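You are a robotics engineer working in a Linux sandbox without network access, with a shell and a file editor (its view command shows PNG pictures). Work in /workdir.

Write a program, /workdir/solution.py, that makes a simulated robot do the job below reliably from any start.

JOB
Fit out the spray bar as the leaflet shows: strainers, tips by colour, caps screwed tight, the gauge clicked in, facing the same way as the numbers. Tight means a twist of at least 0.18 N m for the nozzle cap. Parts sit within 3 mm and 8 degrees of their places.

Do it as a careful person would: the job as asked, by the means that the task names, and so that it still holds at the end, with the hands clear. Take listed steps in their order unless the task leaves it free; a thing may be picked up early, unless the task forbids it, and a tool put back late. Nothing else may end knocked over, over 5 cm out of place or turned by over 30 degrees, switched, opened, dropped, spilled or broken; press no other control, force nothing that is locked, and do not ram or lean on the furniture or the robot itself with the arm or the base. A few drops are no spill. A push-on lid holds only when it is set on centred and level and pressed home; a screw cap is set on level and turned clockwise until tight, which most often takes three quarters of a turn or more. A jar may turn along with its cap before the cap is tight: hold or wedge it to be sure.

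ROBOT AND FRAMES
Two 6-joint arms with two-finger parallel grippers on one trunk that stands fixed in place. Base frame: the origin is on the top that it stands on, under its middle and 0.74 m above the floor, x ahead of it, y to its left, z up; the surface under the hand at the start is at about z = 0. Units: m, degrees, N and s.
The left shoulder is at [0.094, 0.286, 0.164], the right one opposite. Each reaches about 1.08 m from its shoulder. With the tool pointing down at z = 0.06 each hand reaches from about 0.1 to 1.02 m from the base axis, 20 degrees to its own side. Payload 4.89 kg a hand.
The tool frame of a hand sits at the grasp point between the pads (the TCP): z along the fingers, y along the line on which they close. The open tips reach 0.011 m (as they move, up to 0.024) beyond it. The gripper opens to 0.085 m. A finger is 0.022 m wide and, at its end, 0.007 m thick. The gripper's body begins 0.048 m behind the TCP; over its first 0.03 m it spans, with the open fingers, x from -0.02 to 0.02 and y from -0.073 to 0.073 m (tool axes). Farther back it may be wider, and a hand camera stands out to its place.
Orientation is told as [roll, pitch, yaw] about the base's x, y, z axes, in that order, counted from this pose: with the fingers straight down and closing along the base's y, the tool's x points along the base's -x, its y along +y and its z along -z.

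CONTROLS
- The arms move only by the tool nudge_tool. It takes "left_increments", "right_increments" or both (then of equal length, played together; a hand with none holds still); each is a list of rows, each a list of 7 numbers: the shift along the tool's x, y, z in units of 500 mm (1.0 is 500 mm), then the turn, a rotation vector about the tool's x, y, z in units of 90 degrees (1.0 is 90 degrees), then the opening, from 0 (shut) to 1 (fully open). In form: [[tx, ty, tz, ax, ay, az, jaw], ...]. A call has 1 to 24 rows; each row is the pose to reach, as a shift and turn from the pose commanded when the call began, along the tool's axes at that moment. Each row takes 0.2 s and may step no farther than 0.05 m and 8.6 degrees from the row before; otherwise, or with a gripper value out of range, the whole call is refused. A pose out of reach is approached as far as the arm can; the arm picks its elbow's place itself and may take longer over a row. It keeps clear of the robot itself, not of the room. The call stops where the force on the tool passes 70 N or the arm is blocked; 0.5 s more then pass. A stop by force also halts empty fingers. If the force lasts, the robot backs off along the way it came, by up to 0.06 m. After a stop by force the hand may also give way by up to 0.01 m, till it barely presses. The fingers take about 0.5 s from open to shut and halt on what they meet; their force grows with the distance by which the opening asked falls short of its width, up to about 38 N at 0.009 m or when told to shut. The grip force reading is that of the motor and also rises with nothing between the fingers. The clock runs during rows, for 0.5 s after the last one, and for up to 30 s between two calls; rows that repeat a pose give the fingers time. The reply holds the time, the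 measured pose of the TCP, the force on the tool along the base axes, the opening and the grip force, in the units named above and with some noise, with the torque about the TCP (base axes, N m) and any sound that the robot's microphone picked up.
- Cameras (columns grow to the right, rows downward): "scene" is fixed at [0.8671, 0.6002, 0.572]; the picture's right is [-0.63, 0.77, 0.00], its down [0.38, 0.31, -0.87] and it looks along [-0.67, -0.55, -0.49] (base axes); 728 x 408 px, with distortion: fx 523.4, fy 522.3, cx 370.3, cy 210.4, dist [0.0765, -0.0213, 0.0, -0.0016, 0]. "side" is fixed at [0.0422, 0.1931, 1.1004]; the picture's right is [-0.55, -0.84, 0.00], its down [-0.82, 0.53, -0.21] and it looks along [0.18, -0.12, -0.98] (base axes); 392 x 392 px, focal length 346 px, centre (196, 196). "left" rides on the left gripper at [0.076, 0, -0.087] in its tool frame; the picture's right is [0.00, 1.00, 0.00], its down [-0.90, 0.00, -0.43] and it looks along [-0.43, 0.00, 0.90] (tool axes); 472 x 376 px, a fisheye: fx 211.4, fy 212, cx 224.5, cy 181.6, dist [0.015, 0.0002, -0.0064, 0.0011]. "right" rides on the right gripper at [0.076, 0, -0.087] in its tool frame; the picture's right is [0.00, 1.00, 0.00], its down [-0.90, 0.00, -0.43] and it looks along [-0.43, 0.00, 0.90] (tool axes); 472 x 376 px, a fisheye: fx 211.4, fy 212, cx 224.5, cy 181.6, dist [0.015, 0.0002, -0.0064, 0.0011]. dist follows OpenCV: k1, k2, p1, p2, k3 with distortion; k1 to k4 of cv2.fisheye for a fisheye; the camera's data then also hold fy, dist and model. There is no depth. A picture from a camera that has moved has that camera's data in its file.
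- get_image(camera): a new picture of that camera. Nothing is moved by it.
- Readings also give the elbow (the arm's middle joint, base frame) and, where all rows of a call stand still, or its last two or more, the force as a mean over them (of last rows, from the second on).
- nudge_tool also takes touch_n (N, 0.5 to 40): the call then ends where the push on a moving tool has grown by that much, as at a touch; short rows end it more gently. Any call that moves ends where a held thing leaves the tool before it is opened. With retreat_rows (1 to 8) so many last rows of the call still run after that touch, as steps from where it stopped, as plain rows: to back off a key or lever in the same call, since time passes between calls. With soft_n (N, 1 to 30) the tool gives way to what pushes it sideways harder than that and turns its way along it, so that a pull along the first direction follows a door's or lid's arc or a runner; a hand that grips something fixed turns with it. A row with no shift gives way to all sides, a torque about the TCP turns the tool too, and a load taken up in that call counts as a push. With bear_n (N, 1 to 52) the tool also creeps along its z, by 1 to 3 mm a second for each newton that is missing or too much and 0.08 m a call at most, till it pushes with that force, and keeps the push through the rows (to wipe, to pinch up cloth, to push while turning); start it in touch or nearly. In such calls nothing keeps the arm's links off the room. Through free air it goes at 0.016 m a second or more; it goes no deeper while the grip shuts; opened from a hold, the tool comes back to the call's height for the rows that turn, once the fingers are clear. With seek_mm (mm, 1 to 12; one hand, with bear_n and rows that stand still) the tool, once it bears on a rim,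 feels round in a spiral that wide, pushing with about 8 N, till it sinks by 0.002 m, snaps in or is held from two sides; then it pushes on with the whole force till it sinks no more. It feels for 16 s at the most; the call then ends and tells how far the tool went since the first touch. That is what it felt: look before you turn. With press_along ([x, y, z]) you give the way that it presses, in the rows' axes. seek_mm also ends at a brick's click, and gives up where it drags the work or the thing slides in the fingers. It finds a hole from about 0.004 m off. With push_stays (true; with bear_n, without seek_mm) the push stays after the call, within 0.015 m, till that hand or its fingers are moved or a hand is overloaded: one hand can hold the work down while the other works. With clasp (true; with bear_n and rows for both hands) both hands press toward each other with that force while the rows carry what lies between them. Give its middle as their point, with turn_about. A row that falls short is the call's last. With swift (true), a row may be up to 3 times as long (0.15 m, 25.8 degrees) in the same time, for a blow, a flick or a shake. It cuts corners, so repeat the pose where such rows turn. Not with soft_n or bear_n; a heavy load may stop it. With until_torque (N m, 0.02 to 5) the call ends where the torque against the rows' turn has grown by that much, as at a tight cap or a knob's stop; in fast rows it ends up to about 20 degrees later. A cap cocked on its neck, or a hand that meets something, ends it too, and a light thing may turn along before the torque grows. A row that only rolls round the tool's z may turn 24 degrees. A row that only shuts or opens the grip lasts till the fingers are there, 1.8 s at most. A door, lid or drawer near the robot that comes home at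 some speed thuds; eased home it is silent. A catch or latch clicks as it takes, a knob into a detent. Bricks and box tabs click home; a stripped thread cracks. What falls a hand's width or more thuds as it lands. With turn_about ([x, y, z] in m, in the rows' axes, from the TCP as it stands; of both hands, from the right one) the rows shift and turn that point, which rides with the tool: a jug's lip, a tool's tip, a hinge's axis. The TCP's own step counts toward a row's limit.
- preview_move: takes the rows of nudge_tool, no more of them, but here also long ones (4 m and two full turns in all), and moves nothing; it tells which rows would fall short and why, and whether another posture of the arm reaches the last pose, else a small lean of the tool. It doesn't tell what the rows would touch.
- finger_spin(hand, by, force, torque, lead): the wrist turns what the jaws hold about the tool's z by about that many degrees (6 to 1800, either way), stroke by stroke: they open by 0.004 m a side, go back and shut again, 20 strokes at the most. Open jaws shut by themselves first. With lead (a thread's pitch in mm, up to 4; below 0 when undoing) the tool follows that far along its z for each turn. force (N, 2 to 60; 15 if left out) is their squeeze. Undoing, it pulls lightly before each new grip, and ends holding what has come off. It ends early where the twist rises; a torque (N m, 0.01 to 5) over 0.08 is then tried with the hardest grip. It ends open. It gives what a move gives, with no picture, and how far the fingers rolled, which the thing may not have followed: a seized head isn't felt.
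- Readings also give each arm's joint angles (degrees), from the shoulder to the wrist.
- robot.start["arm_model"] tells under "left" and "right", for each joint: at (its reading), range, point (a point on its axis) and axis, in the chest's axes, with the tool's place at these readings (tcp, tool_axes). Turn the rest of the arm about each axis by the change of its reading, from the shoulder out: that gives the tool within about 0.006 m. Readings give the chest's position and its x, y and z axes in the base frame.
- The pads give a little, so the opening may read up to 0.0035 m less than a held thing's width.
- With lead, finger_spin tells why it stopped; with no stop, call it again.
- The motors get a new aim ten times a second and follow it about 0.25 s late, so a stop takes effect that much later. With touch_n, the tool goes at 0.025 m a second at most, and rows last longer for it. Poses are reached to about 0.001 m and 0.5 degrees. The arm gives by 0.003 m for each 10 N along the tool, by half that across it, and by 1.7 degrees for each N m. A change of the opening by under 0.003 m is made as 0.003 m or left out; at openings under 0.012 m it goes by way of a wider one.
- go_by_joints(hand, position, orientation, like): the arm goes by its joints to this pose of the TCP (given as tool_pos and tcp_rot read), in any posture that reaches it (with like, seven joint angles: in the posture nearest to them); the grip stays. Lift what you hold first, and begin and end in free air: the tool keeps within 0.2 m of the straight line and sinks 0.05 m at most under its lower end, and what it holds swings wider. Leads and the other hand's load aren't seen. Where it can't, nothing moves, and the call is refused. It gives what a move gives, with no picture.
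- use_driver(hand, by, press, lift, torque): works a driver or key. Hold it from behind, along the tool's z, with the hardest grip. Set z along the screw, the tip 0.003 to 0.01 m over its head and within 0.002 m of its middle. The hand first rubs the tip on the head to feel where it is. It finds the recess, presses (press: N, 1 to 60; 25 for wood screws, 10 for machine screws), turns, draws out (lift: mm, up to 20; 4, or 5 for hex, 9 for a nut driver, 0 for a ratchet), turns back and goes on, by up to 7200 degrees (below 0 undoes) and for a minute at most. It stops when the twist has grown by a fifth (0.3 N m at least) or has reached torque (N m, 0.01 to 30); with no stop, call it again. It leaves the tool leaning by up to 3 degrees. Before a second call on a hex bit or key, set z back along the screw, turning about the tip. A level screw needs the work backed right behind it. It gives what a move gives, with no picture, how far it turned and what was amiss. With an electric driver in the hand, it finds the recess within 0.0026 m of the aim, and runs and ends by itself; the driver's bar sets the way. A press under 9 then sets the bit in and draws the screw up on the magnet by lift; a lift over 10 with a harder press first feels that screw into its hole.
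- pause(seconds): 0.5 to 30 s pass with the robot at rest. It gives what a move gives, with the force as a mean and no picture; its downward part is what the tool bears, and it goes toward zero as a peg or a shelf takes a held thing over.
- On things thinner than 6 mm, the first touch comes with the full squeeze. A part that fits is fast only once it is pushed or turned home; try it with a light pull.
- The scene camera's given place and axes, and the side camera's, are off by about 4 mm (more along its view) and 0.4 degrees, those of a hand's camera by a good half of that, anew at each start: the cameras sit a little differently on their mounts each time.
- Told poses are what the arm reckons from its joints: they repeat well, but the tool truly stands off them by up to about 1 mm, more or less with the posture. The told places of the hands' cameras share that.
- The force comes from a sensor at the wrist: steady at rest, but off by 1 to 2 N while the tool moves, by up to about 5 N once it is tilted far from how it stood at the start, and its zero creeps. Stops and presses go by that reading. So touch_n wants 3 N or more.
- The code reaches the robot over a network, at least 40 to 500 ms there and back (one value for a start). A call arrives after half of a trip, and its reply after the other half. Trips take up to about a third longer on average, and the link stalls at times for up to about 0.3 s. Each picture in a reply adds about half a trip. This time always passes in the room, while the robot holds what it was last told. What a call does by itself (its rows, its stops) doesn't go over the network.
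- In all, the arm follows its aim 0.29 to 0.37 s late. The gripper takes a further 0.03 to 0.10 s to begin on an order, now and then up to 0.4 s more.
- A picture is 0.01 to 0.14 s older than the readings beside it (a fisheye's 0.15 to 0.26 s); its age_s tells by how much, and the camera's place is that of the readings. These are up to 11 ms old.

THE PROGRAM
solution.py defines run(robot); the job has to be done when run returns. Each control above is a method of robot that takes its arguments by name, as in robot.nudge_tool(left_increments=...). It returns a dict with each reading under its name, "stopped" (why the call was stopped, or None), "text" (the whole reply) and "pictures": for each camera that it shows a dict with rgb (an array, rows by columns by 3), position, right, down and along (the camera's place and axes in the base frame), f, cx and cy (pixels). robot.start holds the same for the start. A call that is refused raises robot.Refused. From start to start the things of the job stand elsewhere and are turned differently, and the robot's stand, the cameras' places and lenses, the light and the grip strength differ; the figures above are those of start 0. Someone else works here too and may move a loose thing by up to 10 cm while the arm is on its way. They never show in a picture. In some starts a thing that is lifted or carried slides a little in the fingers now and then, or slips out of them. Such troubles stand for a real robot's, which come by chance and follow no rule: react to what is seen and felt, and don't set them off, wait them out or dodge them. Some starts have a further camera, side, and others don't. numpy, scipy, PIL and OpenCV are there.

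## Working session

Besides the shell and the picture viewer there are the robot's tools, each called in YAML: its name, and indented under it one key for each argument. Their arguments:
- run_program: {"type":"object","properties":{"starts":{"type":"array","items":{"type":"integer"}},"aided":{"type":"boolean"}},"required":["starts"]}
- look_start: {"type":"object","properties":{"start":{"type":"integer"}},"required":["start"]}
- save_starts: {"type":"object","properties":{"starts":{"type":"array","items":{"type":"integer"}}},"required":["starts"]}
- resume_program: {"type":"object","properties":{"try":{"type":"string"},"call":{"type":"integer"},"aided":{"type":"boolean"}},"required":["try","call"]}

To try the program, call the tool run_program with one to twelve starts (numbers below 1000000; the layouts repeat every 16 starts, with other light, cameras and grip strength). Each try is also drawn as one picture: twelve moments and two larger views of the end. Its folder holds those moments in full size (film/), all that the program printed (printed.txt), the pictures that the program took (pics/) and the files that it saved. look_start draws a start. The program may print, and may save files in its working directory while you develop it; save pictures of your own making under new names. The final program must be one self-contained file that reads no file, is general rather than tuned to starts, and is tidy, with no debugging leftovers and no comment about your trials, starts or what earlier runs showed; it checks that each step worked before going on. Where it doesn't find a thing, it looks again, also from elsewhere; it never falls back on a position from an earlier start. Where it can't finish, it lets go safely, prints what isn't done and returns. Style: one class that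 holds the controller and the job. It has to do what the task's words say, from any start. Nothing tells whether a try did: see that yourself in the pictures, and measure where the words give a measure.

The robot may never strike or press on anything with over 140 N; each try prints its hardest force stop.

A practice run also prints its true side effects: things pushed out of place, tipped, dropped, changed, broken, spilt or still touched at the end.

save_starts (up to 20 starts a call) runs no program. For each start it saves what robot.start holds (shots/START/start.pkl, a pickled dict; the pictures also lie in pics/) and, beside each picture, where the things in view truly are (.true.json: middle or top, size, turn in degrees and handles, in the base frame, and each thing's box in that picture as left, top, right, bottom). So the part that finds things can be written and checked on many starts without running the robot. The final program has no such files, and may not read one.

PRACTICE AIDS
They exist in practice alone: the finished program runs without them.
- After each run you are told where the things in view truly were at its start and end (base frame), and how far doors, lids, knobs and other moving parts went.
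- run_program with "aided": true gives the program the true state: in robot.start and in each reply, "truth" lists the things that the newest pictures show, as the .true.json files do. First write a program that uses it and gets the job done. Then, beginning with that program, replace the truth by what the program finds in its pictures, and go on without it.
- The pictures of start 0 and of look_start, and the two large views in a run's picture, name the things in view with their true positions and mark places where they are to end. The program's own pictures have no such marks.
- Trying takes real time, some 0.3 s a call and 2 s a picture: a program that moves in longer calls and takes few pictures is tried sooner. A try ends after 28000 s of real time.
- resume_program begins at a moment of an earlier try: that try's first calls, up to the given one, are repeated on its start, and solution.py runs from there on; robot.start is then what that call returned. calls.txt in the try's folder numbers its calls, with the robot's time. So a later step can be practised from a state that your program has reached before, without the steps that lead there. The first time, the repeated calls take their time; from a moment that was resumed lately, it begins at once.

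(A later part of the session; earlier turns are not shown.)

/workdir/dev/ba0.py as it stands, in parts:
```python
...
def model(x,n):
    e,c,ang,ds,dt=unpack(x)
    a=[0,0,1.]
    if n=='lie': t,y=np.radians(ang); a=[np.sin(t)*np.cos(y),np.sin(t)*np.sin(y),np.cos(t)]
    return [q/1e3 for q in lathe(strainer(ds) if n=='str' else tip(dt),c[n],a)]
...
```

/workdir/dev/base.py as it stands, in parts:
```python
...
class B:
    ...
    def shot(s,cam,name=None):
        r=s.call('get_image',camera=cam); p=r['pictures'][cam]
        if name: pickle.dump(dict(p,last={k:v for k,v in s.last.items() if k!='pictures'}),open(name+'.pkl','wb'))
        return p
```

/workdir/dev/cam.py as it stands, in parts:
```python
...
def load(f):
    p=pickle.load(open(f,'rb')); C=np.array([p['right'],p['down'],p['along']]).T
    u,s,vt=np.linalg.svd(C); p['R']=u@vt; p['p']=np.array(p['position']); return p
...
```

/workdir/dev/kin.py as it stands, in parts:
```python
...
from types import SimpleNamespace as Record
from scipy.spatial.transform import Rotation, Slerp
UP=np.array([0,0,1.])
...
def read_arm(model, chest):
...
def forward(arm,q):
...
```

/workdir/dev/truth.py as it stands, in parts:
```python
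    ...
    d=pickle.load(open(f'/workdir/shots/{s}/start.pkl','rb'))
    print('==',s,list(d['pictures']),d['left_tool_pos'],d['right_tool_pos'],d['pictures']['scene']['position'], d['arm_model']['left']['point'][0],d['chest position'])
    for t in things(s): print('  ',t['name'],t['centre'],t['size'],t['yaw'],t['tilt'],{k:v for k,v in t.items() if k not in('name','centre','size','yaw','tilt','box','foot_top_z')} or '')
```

View /workdir/v/a.png

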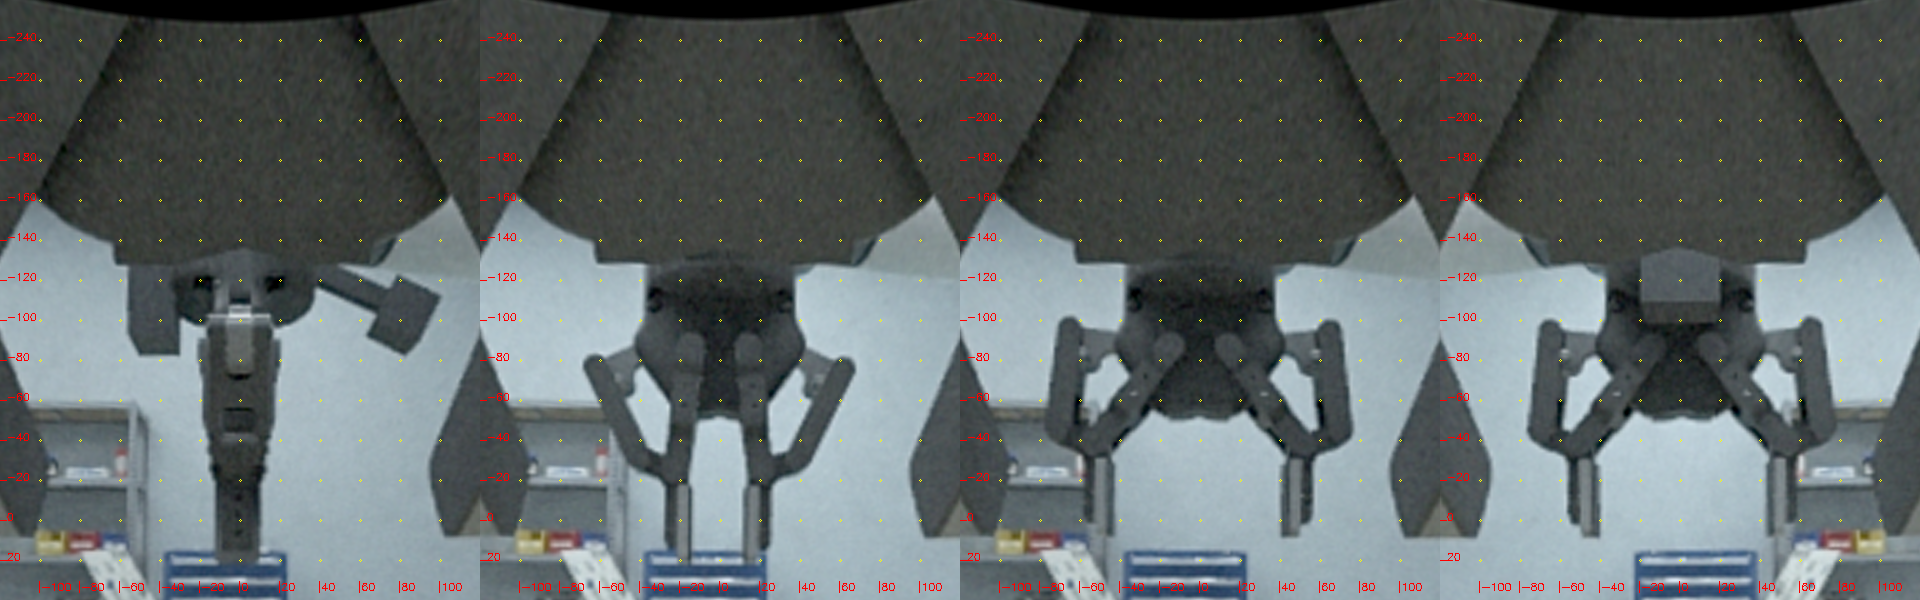

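```bash
cd /workdir/dev; cat > selfc.py <<'E'
import sys,pickle,re,collections
from kin import *
np.set_printoptions(precision=3,suppress=True,linewidth=200)
d=pickle.load(open('../shots/9/start.pkl','rb')); arm=read_arm(d['arm_model']['left'],np.array(d['chest position']))
o=pickle.load(open('../runs/005_start9/oracle.pkl','rb'))
def tipz(w): return -0.0325+np.sqrt(0.0572**2-(w/2-0.005)**2)
def hand(w):
    t=tipz(w); h=w/2
    fin=[(.007,h+.004,t-.004,.004),(-.007,h+.004,t-.004,.004),(.004,h+.007,t-.013,.007),(-.004,h+.007,t-.013,.007),(0,h+.006,t-.028,.011),(0,h+.013,t-.048,.016),(0,.037+.55*h,t-.074,.019),(0,.056,t-.102,.02)]
    S=fin+[(x,-y,z,r) for x,y,z,r in fin]+[(0,0,-.072,.026),(0,0,-.1,.04),(0,0,-.13,.04),(0,0,-.165,.041),(0,0,-.2,.041),(0,0,-.25,.043),(.081,0,-.103,.027),(-.043,0,-.098,.023),(-.043,0,-.125,.023)]
    return np.array(S)
def line(a,b,n): return a[:,None]+(b-a)[:,None]*np.linspace(0,1,n)[None,:,None]
def parts(Q):
    P,R,J=forward(arm,Q); H=hand(.038)
    mov=np.concatenate([P[:,None]+np.einsum('nij,kj->nki',R,H[:,:3]),line(J[:,4],J[:,5],4),line(J[:,5],J[:,6],3)[:,1:]],1); mr=np.r_[H[:,3],[.042]*6]
    fix=np.concatenate([line(J[:,0]-[0,0,.15],J[:,0]+[0,0,.02],7),line(J[:,0],J[:,1]*1.2-.2*J[:,0],6)[:,1:],line(J[:,1],J[:,2],15)[:,1:10]],1); fr=np.r_[.075,.068,[.06]*5,[.06]*5,[.05]*9]
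    return np.linalg.norm(mov[:,:,None]-fix[:,None],axis=3)-mr[:,None]-fr,P
rows=[]
for Q,t in o[:600]:
    D,P=parts(Q); m=D.reshape(len(Q),-1).min(1); am=[np.unravel_index(x.argmin(),x.shape) for x in D]
    if 'every' in t: k=m.argmin(); rows.append((1,m[k],am[k],P[k]))
    elif 'body' in t:
        k=int(re.search(r'\(row (\d+)',t)[1])-1; rows.append((0,m[k],am[k],P[k])); rows.append((1,m[k-1],am[k-1],P[k-1]))
g=collections.defaultdict(lambda:([],[]))
for ok,m,(i,j),p in rows:
    a='fing' if i<12 and i%8<5 or i==12 else 'link' if i<16 else 'body' if i<19 else 'wr3' if i<22 else 'cam' if i==22 else 'box' if i<25 else 'wr12'
    b='foot' if j<2 else 'col' if j<7 else 'sh' if j<12 else 'up'
    g[a,b][ok].append(m*1e3)
for k,(bad,ok) in sorted(g.items()): print(k,len(bad),len(ok),'bad max',np.sort(bad)[::-1][:6].round(0),'ok min',np.sort(ok)[:6].round(0))
for Q,t in o:
    if 'joint' in t:
        k=int(re.search(r'\(row (\d+)',t)[1])-1; print(Q[k].round(0),t[t.find('(row'):][:40],end=' | ')
        if np.random.rand()<.1: break
print()
for Q,t in o[600:]:
    if 'body' in t or 'other' in t:
        k=int(re.search(r'\(row (\d+)',t)[1])-1; D,P=parts(Q); print(P[k],D[k].min().round(3),t[t.find('(row'):][:50])
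E
python3 selfc.py
```

```text
('box', 'sh') 4 11 bad max [79. 28. 21. 21.] ok min [ 27.  32.  35.  42.  58. 107.]
('cam', 'col') 1 1 bad max [14.] ok min [19.]
('cam', 'sh') 43 128 bad max [27. 19. 19. 19. 17. 17.] ok min [ 1.  5.  5.  8. 10. 10.]
('fing', 'col') 2 3 bad max [133.  77.] ok min [100. 135. 202.]
('fing', 'foot') 12 54 bad max [89. 85. 63. 46. 39. 35.] ok min [21. 25. 25. 26. 29. 30.]
('fing', 'sh') 33 71 bad max [64. 58. 40. 25. 25. 25.] ok min [ 7. 11. 16. 16. 16. 17.]
('link', 'col') 1 4 bad max [69.] ok min [ 73.  73.  80. 151.]
('link', 'sh') 84 178 bad max [76. 58. 55. 53. 46. 39.] ok min [ 4.  6.  9. 10. 10. 10.]
('wr12', 'col') 27 92 bad max [52. 42. 39. 35. 33. 33.] ok min [33. 33. 34. 34. 34. 35.]
('wr12', 'up') 4 29 bad max [157. 138. 136. 126.] ok min [ 83. 104. 105. 109. 114. 116.]
[  57.  -36.  147.  109.   89. -128.] (row 21: joint 6 at its end (1 is at the | [-43. -42. 140. 103.  84. 142.] (row 19: joint 6 at its end (1 is at the | [-50. -63. 142.  92.  89. 132.] (row 15: joint 6 at its end (1 is at the | [-48. -35. 135.  94.  87. 134.] (row 16: joint 6 at its end (1 is at the | [  21.  -29.  136.   94.   94. -161.] (row 22: joint 6 at its end (1 is at the | 
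[-0.022 -0.123  0.05 ] 0.203 (row 22: the arm would meet the robot's body; shor
[ 0.124 -0.121  0.209] 0.289 (row 17: the arm would meet the robot's body; shor
[0.046 0.012 0.197] 0.245 (row 24: the arm would meet the robot's body; shor
[ 0.273 -0.069  0.224] 0.334 (row 15: joint 6 at its end (1 is at the shoulder)
[ 0.158 -0.114  0.115] 0.246 (row 19: the arm would meet the robot's body; shor
[ 0.085 -0.006  0.044] 0.12 (row 16: the arm would meet the robot's body; shor
[ 0.173 -0.135  0.151] 0.23 (row 22: the arm would meet the robot's body; shor
[ 0.027 -0.117  0.125] 0.265 (row 20: the arm would meet the robot's body; shor
[0.128 0.068 0.078] 0.249 (row 20: joint 6 at its end (1 is at the shoulder)
[ 0.138 -0.119  0.163] 0.268 (row 19: the arm would meet the robot's body; shor
[ 0.206 -0.131  0.108] 0.276 (row 20: joint 6 at its end (1 is at the shoulder)
[ 0.184 -0.108  0.109] 0.199 (row 12: joint 6 at its end (1 is at the shoulder)
[ 0.131 -0.04   0.145] 0.244 (row 15: the arm would meet the robot's body; shor
[0.061 0.004 0.071] 0.119 (row 24: the arm would meet the robot's body; shor
[0.025 0.093 0.099] 0.184 (row 17: the arm would meet the robot's body; shor
[ 0.018 -0.107  0.077] 0.217 (row 24: the arm would meet the robot's body; shor
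[ 0.099 -0.024  0.109] 0.26 (row 17: the arm would meet the robot's body; shor
[ 0.09  -0.01   0.141] 0.263 (row 17: the arm would meet the robot's body; shor
[ 0.138 -0.16   0.1  ] 0.267 (row 22: the arm would meet the robot's body; shor
[0.08  0.113 0.036] 0.02 (row 23: the arm would meet the robot's body; shor
[ 0.243 -0.015  0.144] 0.312 (row 16: joint 6 at its end (1 is at the shoulder)
[0.093 0.044 0.156] 0.209 (row 15: the arm would meet the robot's body; shor
[ 0.094 -0.164  0.169] 0.355 (row 17: the arm would meet the other arm; short b
[ 0.04  -0.1    0.057] 0.143 (row 23: the arm would meet the robot's body; shor
[ 0.11  -0.149  0.082] 0.24 (row 19: the arm would meet the robot's body; shor
[-0.005 -0.023  0.174] 0.223 (row 22: the arm would meet the robot's body; shor
[ 0.047 -0.033  0.09 ] 0.214 (row 18: the arm would meet the robot's body; shor
[ 0.048 -0.055  0.167] 0.155 (row 18: the arm would meet the robot's body; shor
[ 0.066 -0.108  0.152] 0.343 (row 22: the arm would meet the other arm; short b
[ 0.075 -0.06   0.073] 0.129 (row 18: the arm would meet the robot's body; shor
[ 0.069 -0.143  0.129] 0.216 (row 21: the arm would meet the robot's body; shor
[ 0.089 -0.042  0.039] 0.14 (row 21: the arm would meet the robot's body; shor
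[0.173 0.028 0.103] 0.264 (row 17: joint 6 at its end (1 is at the shoulder)
[0.113 0.105 0.067] 0.209 (row 22: joint 6 at its end (1 is at the shoulder)
[0.036 0.146 0.049] 0.132 (row 21: joint 6 at its end (1 is at the shoulder)
[0.049 0.025 0.133] 0.208 (row 17: the arm would meet the robot's body; shor
[ 0.159 -0.04   0.139] 0.279 (row 16: joint 6 at its end (1 is at the shoulder)
[0.035 0.07  0.182] 0.247 (row 16: the arm would meet the robot's body; shor
[0.065 0.135 0.099] 0.127 (row 20: joint 6 at its end (1 is at the shoulder)
[ 0.126 -0.004  0.147] 0.282 (row 20: joint 6 at its end (1 is at the shoulder)
[ 0.08  -0.183  0.186] 0.283 (row 21: the arm would meet the robot's body; shor
[0.086 0.05  0.113] 0.253 (row 15: the arm would meet the robot's body; shor
[ 0.093 -0.093  0.113] 0.293 (row 22: the arm would meet the robot's body; shor
[ 0.067 -0.138  0.121] 0.338 (row 19: the arm would meet the other arm; short b
[ 0.168 -0.109  0.159] 0.338 (row 15: the arm would meet the other arm; short b
[0.107 0.134 0.132] 0.017 (row 17: the arm would meet the robot's body; shor
[ 0.2   -0.123  0.054] 0.233 (row 19: the arm would meet the robot's body; shor
```

```bash
cd /workdir/dev; cat > selfc2.py <<'E'
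exec(open('selfc.py').read().split('rows=[]')[0])
def flip(Q):
    P,R,J=forward(arm,Q); v=Rotation.from_matrix(np.diag([-1.,1,-1])@R).as_rotvec(degrees=True); return np.abs(np.diff(v,axis=0)).max()>100
o=[(Q,t) for Q,t in o if not flip(Q)]; print(len(o),sum('joint' in t for Q,t in o))
rows=[]
def post(Q,x0=-.06):
    P,R,J=forward(arm,Q); H=hand(.038)
    mov=np.concatenate([P[:,None]+np.einsum('nij,kj->nki',R,H[:,:3]),line(J[:,4],J[:,5],4),line(J[:,5],J[:,6],3)[:,1:],line(J[:,1],J[:,2],15),line(J[:,2],J[:,3],4),line(J[:,3],J[:,4],15)],1); mr=np.r_[H[:,3],[.042]*6,[.05]*15,[.058]*4,[.04]*15]
    d=np.hypot(mov[...,0]-x0,mov[...,1])-mr; k=d.argmin(1); return d.min(1),k,mov[np.arange(len(Q)),k]
for Q,t in o:
    D,P=parts(Q); m=D.reshape(len(Q),-1).min(1); am=[np.unravel_index(x.argmin(),x.shape) for x in D]; dp,kp,mp=post(Q)
    if 'every' in t: k=m.argmin(); rows.append((1,m[k],am[k],Q[k]));  k=dp.argmin(); (dp[k]<.07) and print('ok post',dp[k].round(3),kp[k],mp[k])
    elif 'body' in t:
        k=int(re.search(r'\(row (\d+)',t)[1])-1
        if m[k]>.06: print('BAD post',dp[k].round(3),kp[k],mp[k],dp[k-1].round(3)); continue
        rows.append((0,m[k],am[k],Q[k])); rows.append((1,m[k-1],am[k-1],Q[k-1]))
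g=collections.defaultdict(lambda:([],[]))
for ok,m,(i,j),p in rows:
    a='fing' if i<16 and i%8<5 else 'link' if i<16 else 'body' if i<19 else 'wr3' if i<22 else 'cam' if i==22 else 'box' if i<25 else 'wr12'
    b='foot' if j<2 else 'col' if j<7 else 'sh' if j<12 else 'up'
    g[a,b][ok].append(m*1e3)
for k,(bad,ok) in sorted(g.items()): print(k,len(bad),len(ok),'bad max',np.sort(bad)[::-1][:6].round(0),'ok min',np.sort(ok)[:6].round(0))
print(np.sort([p[2] for ok,m,(i,j),p in rows if i>=25 and not ok]).round(0))
E
python3 selfc2.py | sort | awk '{printf "%s | ", $0; if (NR%3==0) print ""}'
```

```text
('box', 'sh') 2 10 bad max [21. 21.] ok min [ 27.  32.  42.  58. 107. 112.] | ('cam', 'col') 1 2 bad max [14.] ok min [ 19. 151.] | ('cam', 'sh') 45 136 bad max [27. 20. 19. 19. 19. 17.] ok min [ 1.  5.  5.  8. 10. 10.] | 
('cam', 'up') 0 18 bad max [] ok min [225. 231. 232. 232. 232. 233.] | ('fing', 'col') 0 2 bad max [] ok min [100. 202.] | ('fing', 'foot') 7 52 bad max [35. 23. 22. 22. 19. 18.] ok min [21. 25. 25. 26. 29. 30.] | 
('fing', 'sh') 26 69 bad max [58. 40. 25. 25. 25. 24.] ok min [ 7. 11. 16. 16. 16. 17.] | ('link', 'col') 0 2 bad max [] ok min [ 73. 151.] | ('link', 'sh') 67 165 bad max [27. 24. 23. 23. 23. 23.] ok min [ 4.  6.  9. 10. 10. 10.] | 
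('wr12', 'col') 24 91 bad max [52. 35. 33. 33. 32. 32.] ok min [33. 33. 34. 34. 34. 35.] | ('wr12', 'up') 0 36 bad max [] ok min [ 83. 102. 104. 105. 109. 114.] | 616 0 | 
BAD post -0.015 21 [-0.032  0.002  0.435] 0.001 | BAD post 0.003 21 [-0.022  0.025  0.377] 0.018 | BAD post 0.005 28 [-0.013  0.004  0.354] 0.022 | 
BAD post 0.006 28 [-0.013  0.01   0.343] 0.024 | BAD post 0.007 47 [-0.017  0.048  0.376] 0.006 | BAD post 0.008 28 [-0.011 -0.007  0.348] 0.025 | 
BAD post 0.008 28 [-0.017 -0.025  0.408] 0.025 | BAD post 0.012 29 [-0.007 -0.006  0.347] 0.031 | BAD post 0.013 29 [-0.007 -0.014  0.333] 0.029 | 
BAD post 0.015 29 [-0.006  0.019  0.299] 0.03 | BAD post 0.02 28 [-0.005 -0.029  0.379] 0.034 | BAD post 0.023 22 [-0.03  -0.04   0.149] 0.037 | 
BAD post 0.025 21 [-0.017  0.053  0.282] 0.036 | BAD post 0.031 28 [0.005 0.034 0.261] 0.044 | BAD post 0.031 29 [0.01  0.021 0.248] 0.036 | 
BAD post 0.033 28 [ 0.01  -0.029  0.287] 0.048 | BAD post 0.034 15 [-0.008  0.015  0.21 ] 0.049 | BAD post 0.034 22 [-0.029  0.053  0.278] 0.041 | 
BAD post 0.034 28 [-0.015 -0.061  0.349] 0.044 | BAD post 0.034 28 [0.014 0.016 0.261] 0.049 | BAD post 0.037 29 [0.018 0.012 0.293] 0.051 | 
BAD post 0.038 7 [-0.003  0.006  0.222] 0.055 | BAD post 0.04 22 [-0.003  0.035  0.151] 0.048 | BAD post 0.042 15 [ 0.002 -0.006  0.171] 0.058 | 
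BAD post 0.043 28 [0.024 0.015 0.191] 0.059 | BAD post 0.048 22 [-0.002 -0.048  0.133] 0.061 | BAD post 0.051 22 [ 0.017 -0.011  0.194] 0.062 | 
BAD post 0.054 22 [ 0.005 -0.047  0.172] 0.067 | BAD post 0.058 24 [0.02  0.008 0.159] 0.076 | [157. 159. 159. 159. 160. 160. 160. 160. 160. 160. 160. 160. 160. 160. 160. 160. 160. 160. 160. 160. 160. 160. 161. 161.] | 
ok post -0.041 46 [-0.054  0.016  0.316] | ok post 0.003 46 [-0.063  0.061  0.399] | ok post 0.009 46 [-0.115  0.038  0.316] | 
ok post 0.022 21 [ 0.003 -0.014  0.384] | ok post 0.022 23 [-0.046  0.042  0.221] | ok post 0.031 49 [-0.029  0.084  0.408] | 
ok post 0.036 22 [-0.031  0.056  0.123] | ok post 0.039 15 [-0.004 -0.021  0.262] | ok post 0.039 46 [-0.055  0.097  0.45 ] | 
ok post 0.04 21 [ 0.022 -0.012  0.407] | ok post 0.04 21 [-0.032  0.079  0.325] | ok post 0.04 28 [0.02  0.015 0.311] | 
ok post 0.04 49 [-0.014  0.087  0.417] | ok post 0.042 22 [-0.035  0.065  0.184] | ok post 0.044 21 [-0.025  0.08   0.262] | 
ok post 0.044 22 [-0.024  0.062  0.129] | ok post 0.045 21 [-0.023  0.08   0.214] | ok post 0.048 21 [-0.026  0.085  0.259] | 
ok post 0.048 49 [-0.013  0.095  0.428] | ok post 0.05 22 [0.007 0.039 0.128] | ok post 0.051 21 [-0.009  0.079  0.287] | 
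ok post 0.053 21 [-0.019  0.087  0.273] | ok post 0.053 21 [-0.022  0.088  0.373] | ok post 0.053 21 [-0.023  0.089  0.339] | 
ok post 0.053 28 [0.035 0.    0.425] | ok post 0.054 28 [0.035 0.015 0.367] | ok post 0.055 21 [-0.014  0.086  0.29 ] | 
ok post 0.056 21 [-0.002  0.08   0.295] | ok post 0.057 21 [-0.035  0.096  0.409] | ok post 0.058 22 [0.006 0.054 0.126] | 
ok post 0.058 22 [0.011 0.047 0.269] | ok post 0.06 6 [ 0.009 -0.038  0.227] | ok post 0.061 21 [0.034 0.044 0.288] | 
ok post 0.062 49 [-0.     0.104  0.442] | ok post 0.063 22 [-0.046 -0.089  0.169] | ok post 0.064 22 [-0.018  0.081  0.18 ] | 
ok post 0.065 21 [-0.02   0.101  0.254] | ok post 0.067 46 [-0.13   0.103  0.415] | ok post 0.067 46 [0.01  0.104 0.476] | 
ok post 0.068 46 [-0.081  0.124  0.468] | ok post 0.068 7 [ 0.005 -0.059  0.141] | 
```

```bash
mkdir -p /workdir/src; cd /workdir/src; cat > a_head.py <<'E'
"""Fit out the spray bar: strainers, tips by colour, caps screwed tight, then the gauge.

Everything is found with the two hand cameras. Lengths are in metres, angles in degrees.
A part's axis points up as the part sits on the bar.
"""
from itertools import product
from types import SimpleNamespace as Record

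import cv2
import numpy as np
from scipy.ndimage import map_coordinates
from scipy.optimize import least_squares, minimize
from scipy.spatial.transform import Rotation

MM = 0.001
X, Y, UP = np.eye(3)
HANDS = ("left", "right")
FULL_OPENING = 0.085
DOWN = np.diag([-1.0, 1.0, -1.0])
CIRCLE = np.array([[np.cos(a), np.sin(a), 0.0] for a in np.radians(np.arange(0, 360, 10))])

TABLE_LOW, TABLE_HIGH = np.array([-0.06, -0.62]), np.array([0.76, 0.59])
TIP_COLOURS = ("red", "yellow", "green", "red")  # the leaflet's order for necks 1 to 4
NECK_PLACES = (0.257, 0.192, 0.127, 0.062)       # from the gauge socket, along the bar
NECK_TOP = 0.074
E
cat > b_geom.py <<'E'


# ---------------------------------------------------------------- geometry

def unit(v):
    v = np.asarray(v, float)
    return v / (np.linalg.norm(v, axis=-1, keepdims=True) + 1e-12)


def norm(v):
    return np.linalg.norm(v, axis=-1)


def turn(axis, degrees):
    """Rotation matrix about an axis."""
    return Rotation.from_rotvec(unit(axis) * np.radians(degrees)).as_matrix()


def rotation_vector(matrix):
    return Rotation.from_matrix(matrix).as_rotvec(degrees=True)


def angle(a, b):
    return np.degrees(np.arccos(np.clip((unit(a) * unit(b)).sum(-1), -1, 1)))


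def direction(tilt, heading):
    """Unit vector that leans from the vertical by tilt, toward heading."""
    t, h = np.radians(tilt), np.radians(heading)
    return np.array([np.sin(t) * np.cos(h), np.sin(t) * np.sin(h), np.cos(t)])


def frame(z, y=None):
    """Right-handed axes (as columns) with this z, and y as near as possible to the given one."""
    z = unit(z)
    if y is None:
        y = Y if abs(z[1]) < 0.9 else X
    x = unit(np.cross(y, z))
    return np.array([x, np.cross(z, x), z]).T


def swing(a, b):
    """The least rotation that takes direction a to direction b."""
    axis = np.cross(a, b)
    return turn(axis if norm(axis) > 1e-9 else frame(a)[:, 0], angle(a, b))


def box(low, high):
    return np.array(list(product(*zip(low, high))), float)


def beads(a, b, count, radius):
    """Spheres (x, y, z, r) in a row from a to b; a and b may be arrays of points."""
    a, b = np.asarray(a, float)[..., None, :], np.asarray(b, float)[..., None, :]
    centres = a + (b - a) * np.linspace(0, 1, count)[:, None]
    return np.concatenate([centres, np.full(centres.shape[:-1] + (1,), radius)], -1)


def gaps(spheres, others):
    """Distance from each of spheres (..., n, 4) to the nearest of others (..., m, 4)."""
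    a, b = spheres[..., :3], others[..., :3]
    squares = (a * a).sum(-1)[..., None] + (b * b).sum(-1)[..., None, :] - 2 * a @ np.swapaxes(b, -1, -2)
    return (np.sqrt(np.maximum(squares, 0)) - others[..., None, :, 3]).min(-1) - spheres[..., 3]


def solid(corners):
    """The bounding planes (normal, offset) of the convex body with these corners."""
    return np.unique(ConvexHull(corners).equations.round(6), axis=0)


def depth_outside(planes, points):
    return (points @ planes[:, :3].T + planes[:, 3]).max(-1)


# ---------------------------------------------------------------- arm and gripper

def read_arm(model, chest):
    """Link lengths of a six-joint arm whose second, third and fourth axes are parallel."""
    point, axis = np.array(model["point"]) + chest, np.array(model["axis"])
    side = np.sign(axis[0, 2])
    across = axis[1] * side
    wrist = point[5] + axis[5] * ((point[6] - point[5]) @ axis[5])
    limits = np.array(model["range"])[[0, 1, 3, 4, 5, 6]] + [4, -4]
    limits[2] = 20, 157   # elbow: neither stretched nor folded up
    limits[4] = 20, 160   # wrist: clear of its singular postures
    return Record(base=point[0], side=side, limits=limits,
                  shoulder=(point[1] - point[0]) @ across, offset=(wrist - point[0]) @ across,
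                  upper=norm(np.cross(point[3] - point[1], across)),
                  fore=norm(np.cross(point[4] - point[3], across)),
                  link=norm(wrist - point[5]), tool=norm(model["tcp"] + chest - wrist))


def inverse(arm, places, axes):
    """Joint angles (n, 6) for tool poses; NaN where out of reach."""
    mirror = np.array([1, arm.side, 1])
    axes = np.reshape(axes, (-1, 3, 3))
    x, z = axes[..., 0] * mirror, axes[..., 2] * mirror
    wrist = (np.reshape(places, (-1, 3)) - arm.base) * mirror - arm.tool * z
    with np.errstate(invalid="ignore", divide="ignore"):
        q1 = np.arctan2(wrist[:, 1], wrist[:, 0]) - np.arcsin(arm.offset / norm(wrist[:, :2]))
        ahead = np.stack([np.cos(q1), np.sin(q1), 0 * q1], 1)
        across = np.cross(UP, ahead)
        link = unit(np.cross(z, across))
        hub = wrist - arm.link * link
        out, high = (hub * ahead).sum(1), hub[:, 2]
        q3 = np.arccos((out ** 2 + high ** 2 - arm.upper ** 2 - arm.fore ** 2) / (2 * arm.upper * arm.fore))
        q2 = np.arctan2(out, high) - np.arctan2(arm.fore * np.sin(q3), arm.upper + arm.fore * np.cos(q3))
        q4 = q2 + q3 + np.arctan2(link[:, 2], (link * ahead).sum(1))
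        q5 = np.arccos((z * across).sum(1))
        q6 = np.arctan2(-(x * np.cross(z, link)).sum(1), -(x * link).sum(1))
    return np.degrees(np.stack([q1, q2, q3, q4, q5, q6], 1))


def forward(arm, joints):
    """Tool places, tool axes and the corners of the arm's skeleton for joint angles (n, 6)."""
    q1, q2, q3, q4, q5, q6 = np.radians(joints).T[..., None]
    mirror = np.array([1, arm.side, 1])
    ahead = np.concatenate([np.cos(q1), np.sin(q1), 0 * q1], 1)
    across = np.cross(UP, ahead)
    elbow = arm.upper * (ahead * np.sin(q2) + UP * np.cos(q2))
    hub = elbow + arm.fore * (ahead * np.sin(q2 + q3) + UP * np.cos(q2 + q3))
    link = ahead * np.cos(q2 + q3 - q4) - UP * np.sin(q2 + q3 - q4)
    z = across * np.cos(q5) + np.cross(across, link) * np.sin(q5)
    x = -link * np.cos(q6) - np.cross(z, link) * np.sin(q6)
    bend = hub + arm.offset * across
    wrist = bend + arm.link * link
    corners = [0 * hub, arm.shoulder * across, elbow + arm.shoulder * across, elbow, hub, bend, wrist]
    skeleton = np.stack(corners, 1) * mirror + arm.base
    x, z = x * mirror, z * mirror
    return skeleton[:, -1] + arm.tool * z, np.stack([x, np.cross(z, x), z], -1), skeleton


def fingertip(opening):
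    """How far the fingertips reach beyond the TCP: they swing forward as they close."""
    return np.sqrt(0.0572 ** 2 - (opening / 2 - 0.005) ** 2) - 0.0325


def finger_boxes(opening):
    """Corners of the pads, and of the fingers behind them, in the tool frame."""
    tip, half = fingertip(opening), opening / 2
    shapes = [box((-0.011, half, tip - 0.0375), (0.011, half + 0.007, tip)),
              box((-0.011, half + 0.004, tip - 0.06), (0.011, half + 0.014, tip - 0.005))]
    return [corners * [1, side, 1] for corners in shapes for side in (1, -1)]


def hand_spheres(opening):
    """Spheres that cover the gripper, its camera and the wrist, in the tool frame; fingers first."""
    tip, half = fingertip(opening) / MM, opening / 2 / MM
    finger = [(x, half + 3.5, tip - 2.7, 3.5) for x in (-8.3, 0, 8.3)]
    finger += [(x, half + 7, tip - back, 7) for x in (-4.5, 4.5) for back in (11, 22)]
    finger += [(0, half + 7, tip - 33, 11), (0, half + 13, tip - 48, 16),
               (0, 37 + 0.55 * half, tip - 74, 19), (0, 56, tip - 102, 20)]
    body = [(0, 0, -72, 26), (81, 0, -103, 27), (-43, 0, -98, 23), (-43, 0, -125, 23)]
    body += [(0, 0, -back, 41) for back in (100, 130, 165, 200, 250)]
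    return np.array(finger + [(x, -y, z, r) for x, y, z, r in finger] + body) * MM


def arm_spheres(arm, joints, shape):
    """Spheres of (hand and wrist, forearm and elbow, column and upper arm); shape is the hand's."""
    places, axes, skeleton = forward(arm, joints)
    base, shoulder, upper, elbow, hub, bend, wrist = np.swapaxes(skeleton, 0, 1)
    hand = np.repeat(shape[None], len(joints), 0)
    hand[..., :3] = places[:, None] + shape[:, :3] @ np.swapaxes(axes, 1, 2)
    groups = ([hand, beads(hub, bend, 4, 0.042), beads(bend, wrist, 3, 0.042)],
              [beads(elbow, hub, 10, 0.04), beads(upper, elbow, 4, 0.058)],
              [beads(base - 0.15 * UP, base - 0.13 * UP, 2, 0.073), beads(base - 0.1 * UP, base + 0.02 * UP, 5, 0.06),
               beads(base, shoulder * 1.2 - base * 0.2, 6, 0.06), beads(shoulder, upper, 12, 0.05)])
    return [np.concatenate(group, 1) for group in groups]
E
cat > c_cam.py <<'E'


# ---------------------------------------------------------------- pictures

def project(shot, points):
    """Pixels (column, row) of points in a fisheye picture."""
    local = (points - shot.eye) @ shot.axes
    radius = norm(local[..., :2]) + 1e-12
    theta = np.arctan2(radius, local[..., 2])
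    bent = theta * np.polyval(shot.lens.bend, theta ** 2)
    return local[..., :2] * (bent / radius)[..., None] * shot.lens.focal + shot.lens.centre


def rays(shot, pixels):
    """Lines of sight through pixels, in the base frame."""
    flat = (np.asarray(pixels) - shot.lens.centre) / shot.lens.focal
    bent = theta = norm(flat) + 1e-12
    for _ in range(5):
        theta = bent / np.polyval(shot.lens.bend, theta ** 2)
    local = np.concatenate([flat * (np.sin(theta) / bent)[..., None], np.cos(theta)[..., None]], -1)
    return local @ shot.axes.T


def at_height(shot, sight, height):
    """Where lines of sight come down to this height (far away for those that don't)."""
    return shot.eye + sight * ((height - shot.eye[2]) / np.minimum(sight[..., 2], -1e-3))[..., None]


def in_frame(lens, pixels, border=4):
    return ((pixels >= border).all(-1) & (pixels <= lens.size - 1 - border).all(-1)
            & (norm(pixels - lens.centre) < lens.circle - border))


def sample(shot, layer, points):
    """Values of one of the picture's layers at points in space."""
    pixels = project(shot, points)
    return map_coordinates(shot.layers[layer], [pixels[..., 1], pixels[..., 0]], order=1, mode="nearest")


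def split_layers(rgb, table_colour):
    """Brightness, and how far each pixel leans to each colour, relative to the table top."""
    r, g, b = np.moveaxis(cv2.GaussianBlur(rgb.astype(np.float32), (0, 0), 0.5) / table_colour, 2, 0)

    def lead(strong, weak):
        return (strong - weak) / (strong + weak + 0.08)

    light = (r + g + b) / 3
    return {"light": light, "log": np.log(light + 0.06), "cool": lead(b, r),
            "blue": np.minimum(lead(b, r), 2.5 * lead(b, g)), "red": lead(r, g),
            "green": np.minimum(lead(g, r), 2.5 * lead(g, b)), "yellow": lead(np.minimum(r, g), b)}


def contrast(shot, layer, high, low, gain):
    """Mean evidence, from -1 to 1, that the layer is higher at the points high than at the points low."""
    step = gain * (sample(shot, layer, high) - sample(shot, layer, low))
    return np.mean(step / (1 + np.abs(step)), -1)


def climb(score, start, steps):
    """The parameters near start with the highest score; steps are their natural scales."""
    steps = np.asarray(steps, float)
    simplex = np.vstack([np.zeros(len(steps)), np.eye(len(steps))])
    best = minimize(lambda u: -score(start + u * steps), simplex[0], method="Nelder-Mead",
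                    options={"initial_simplex": simplex, "xatol": 0.02, "fatol": 1e-5})
    return start + best.x * steps, -best.fun


def pad_edges(opening):
    """Pairs of points just outside and just inside the pads' outline, in the tool frame."""
    tip, half = fingertip(opening), opening / 2
    runs = [((0.011, half + 0.0015, tip), (0.011, half + 0.0055, tip), (0.7, 0, 0.7), 8),
            ((0.009, half, tip), (-0.009, half, tip), (0.3, -0.9, 0.3), 8),
            ((-0.011, half, tip - 0.004), (-0.011, half, tip - 0.03), (-0.2, -1, -0.2), 8),
            ((0.011, half + 0.007, tip - 0.002), (0.011, half + 0.007, tip - 0.007), (0.2, 1, 0.2), 6)]
    points = np.vstack([np.linspace(a, b, count) for a, b, _, count in runs])
    outward = np.vstack([np.tile(unit(way), (count, 1)) for _, _, way, count in runs])
    return np.vstack([points, points * [1, -1, 1]]), np.vstack([outward, outward * [1, -1, 1]])
E
sed -i 's/^from scipy.spatial.transform import Rotation/from scipy.spatial import ConvexHull\nfrom scipy.spatial.transform import Rotation/' a_head.py
cd ../dev; cat > fcal.py <<'E'
exec(''.join(open('../src/'+f).read() for f in('a_head.py','b_geom.py','c_cam.py')))
import pickle
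np.set_printoptions(precision=2,suppress=True,linewidth=200)
M=frame([-.4313,0,.9022],[-.9022,0,-.4313])
def mk(p):
    lens=Record(focal=np.array([p['f'],p['fy']]),centre=np.array([p['cx'],p['cy']]),bend=np.r_[p['dist'][::-1],1])
    return Record(lens=lens,eye=np.array([.076,0,-.088]),axes=M,layers=split_layers(p['rgb'],np.float32([150,155,140])))
def cal(shots,rot=None):
    def score(v,d):
        s=0
        for sh,w in shots:
            sh.eye=np.array([.076,0,-.088])+v[:3]; sh.axes=(Rotation.from_rotvec(rot,degrees=True).as_matrix()@M if rot is not None else M@turn(UP,v[3]))
            P,N=pad_edges(w); s+=np.mean(sample(sh,'light',P+N*d)-sample(sh,'light',P-N*d))
        return s
    v=np.zeros(4)
    for d in (.003,.0015,.0007): v,s=climb(lambda v:score(v,d),v,[d,d,d,.2])
    return np.r_[v[:3]/MM,v[3],s/len(shots)]
D='../runs/004_start0/'
for h,n,r in (('L','left',[-.2,-.05,0]),('R','right',[-.09,0,.16])):
    S=[]
    for j in (1,.8,.6,.47,.4,.3,.2,.14):
        p=pickle.load(open(D+f'{h}jaw{j}.pkl','rb')); S.append((mk(p),p['last'][n+'_opening'])); print(h,j,S[-1][1],cal(S[-1:]),cal(S[-1:],r))
    print('all',cal([S[0],S[5]]),cal([S[0],S[5]],r))
p=pickle.load(open(D+'Ljaw1.pkl','rb')); g=p['rgb'].mean(2); yy,xx=np.nonzero(g[:200]>25); print(np.hypot(xx-224.5,yy-181.6).max(),np.hypot(xx-235.5,yy-187.5).max(), xx[yy==180].min(),xx[yy==180].max(),xx[yy==0].min(),xx[yy==0].max())
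import glob
for f in sorted(glob.glob(D+'[gsl]*_b.pkl'))[::2]:
    im=pickle.load(open(f,'rb'))['rgb'][40:200,100:350].reshape(-1,3).astype(float); m=np.median(im,0); print(m,np.median(im[:,2]/(im[:,0]+.1)).round(3),end=' | ')
E
python3 fcal.py
```

```text
L 1 0.0851 [-1.68  2.53  4.83 -0.05  0.5 ] [-1.66  2.27  4.9   0.41  0.5 ]
L 0.8 0.0683 [-1.43  2.72  4.58  0.09  0.45] [-1.35  2.33  4.65  0.36  0.45]
L 0.6 0.0513 [-1.21  2.73  4.67  0.08  0.53] [-1.14  2.34  4.76  0.12  0.53]
L 0.47 0.0405 [-1.01  2.72  4.52  0.08  0.5 ] [-0.96  2.34  4.65  0.18  0.5 ]
L 0.4 0.0345 [-0.95  2.79  4.27  0.1   0.5 ] [-0.88  2.4   4.36  0.25  0.5 ]
L 0.3 0.0253 [-1.13  2.79  4.96  0.1   0.51] [-1.01  2.38  4.97  0.2   0.51]
L 0.2 0.0173 [-1.12  2.83  5.21  0.21  0.58] [-1.11  2.38  5.45  0.7   0.57]
L 0.14 0.0124 [-0.94  2.89  4.32  0.34  0.54] [-0.77  2.39  4.17  0.86  0.54]
all [-1.62  2.76  5.05  0.14  0.5 ] [-1.5   2.34  5.03  0.34  0.5 ]
R 1 0.0851 [-0.35 -1.1   5.6   0.33  0.49] [-0.39 -1.29  5.66  0.29  0.49]
R 0.8 0.0681 [-0.21 -1.07  6.03  0.35  0.48] [-0.24 -1.23  5.92  0.17  0.48]
R 0.6 0.0513 [-0.02 -1.24  5.91  0.1   0.52] [ 0.01 -1.23  5.85  0.43  0.52]
R 0.47 0.04 [-0.12 -1.13  6.27  0.25  0.52] [-0.11 -1.2   6.31  0.04  0.52]
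R 0.4 0.034 [-0.33 -1.18  6.61  0.14  0.5 ] [-0.37 -1.18  6.65 -0.13  0.5 ]
R 0.3 0.0253 [ 0.3  -1.08  5.86  0.29  0.51] [ 0.36 -1.17  5.81  0.77  0.51]
R 0.2 0.0173 [ 0.28 -1.13  5.64  0.09  0.5 ] [ 0.32 -1.13  5.64  0.31  0.5 ]
R 0.14 0.012 [-0.88 -1.21  7.61 -0.03  0.51] [-0.91 -1.12  7.72  0.76  0.51]
all [-0.17 -1.13  5.76  0.26  0.48] [-0.16 -1.19  5.72  0.12  0.48]
240.05001562174496 252.4529659164257 0 464 68 381
[102. 105.  97.] 0.951 | [107. 111. 103.] 0.955 | [117. 122. 113.] 0.965 | [140. 145. 135.] 0.966 | [133. 138. 127.] 0.964 | [138. 143. 136.] 0.972 | [125. 130. 122.] 0.971 | [127. 132. 124.] 0.97 | 
```

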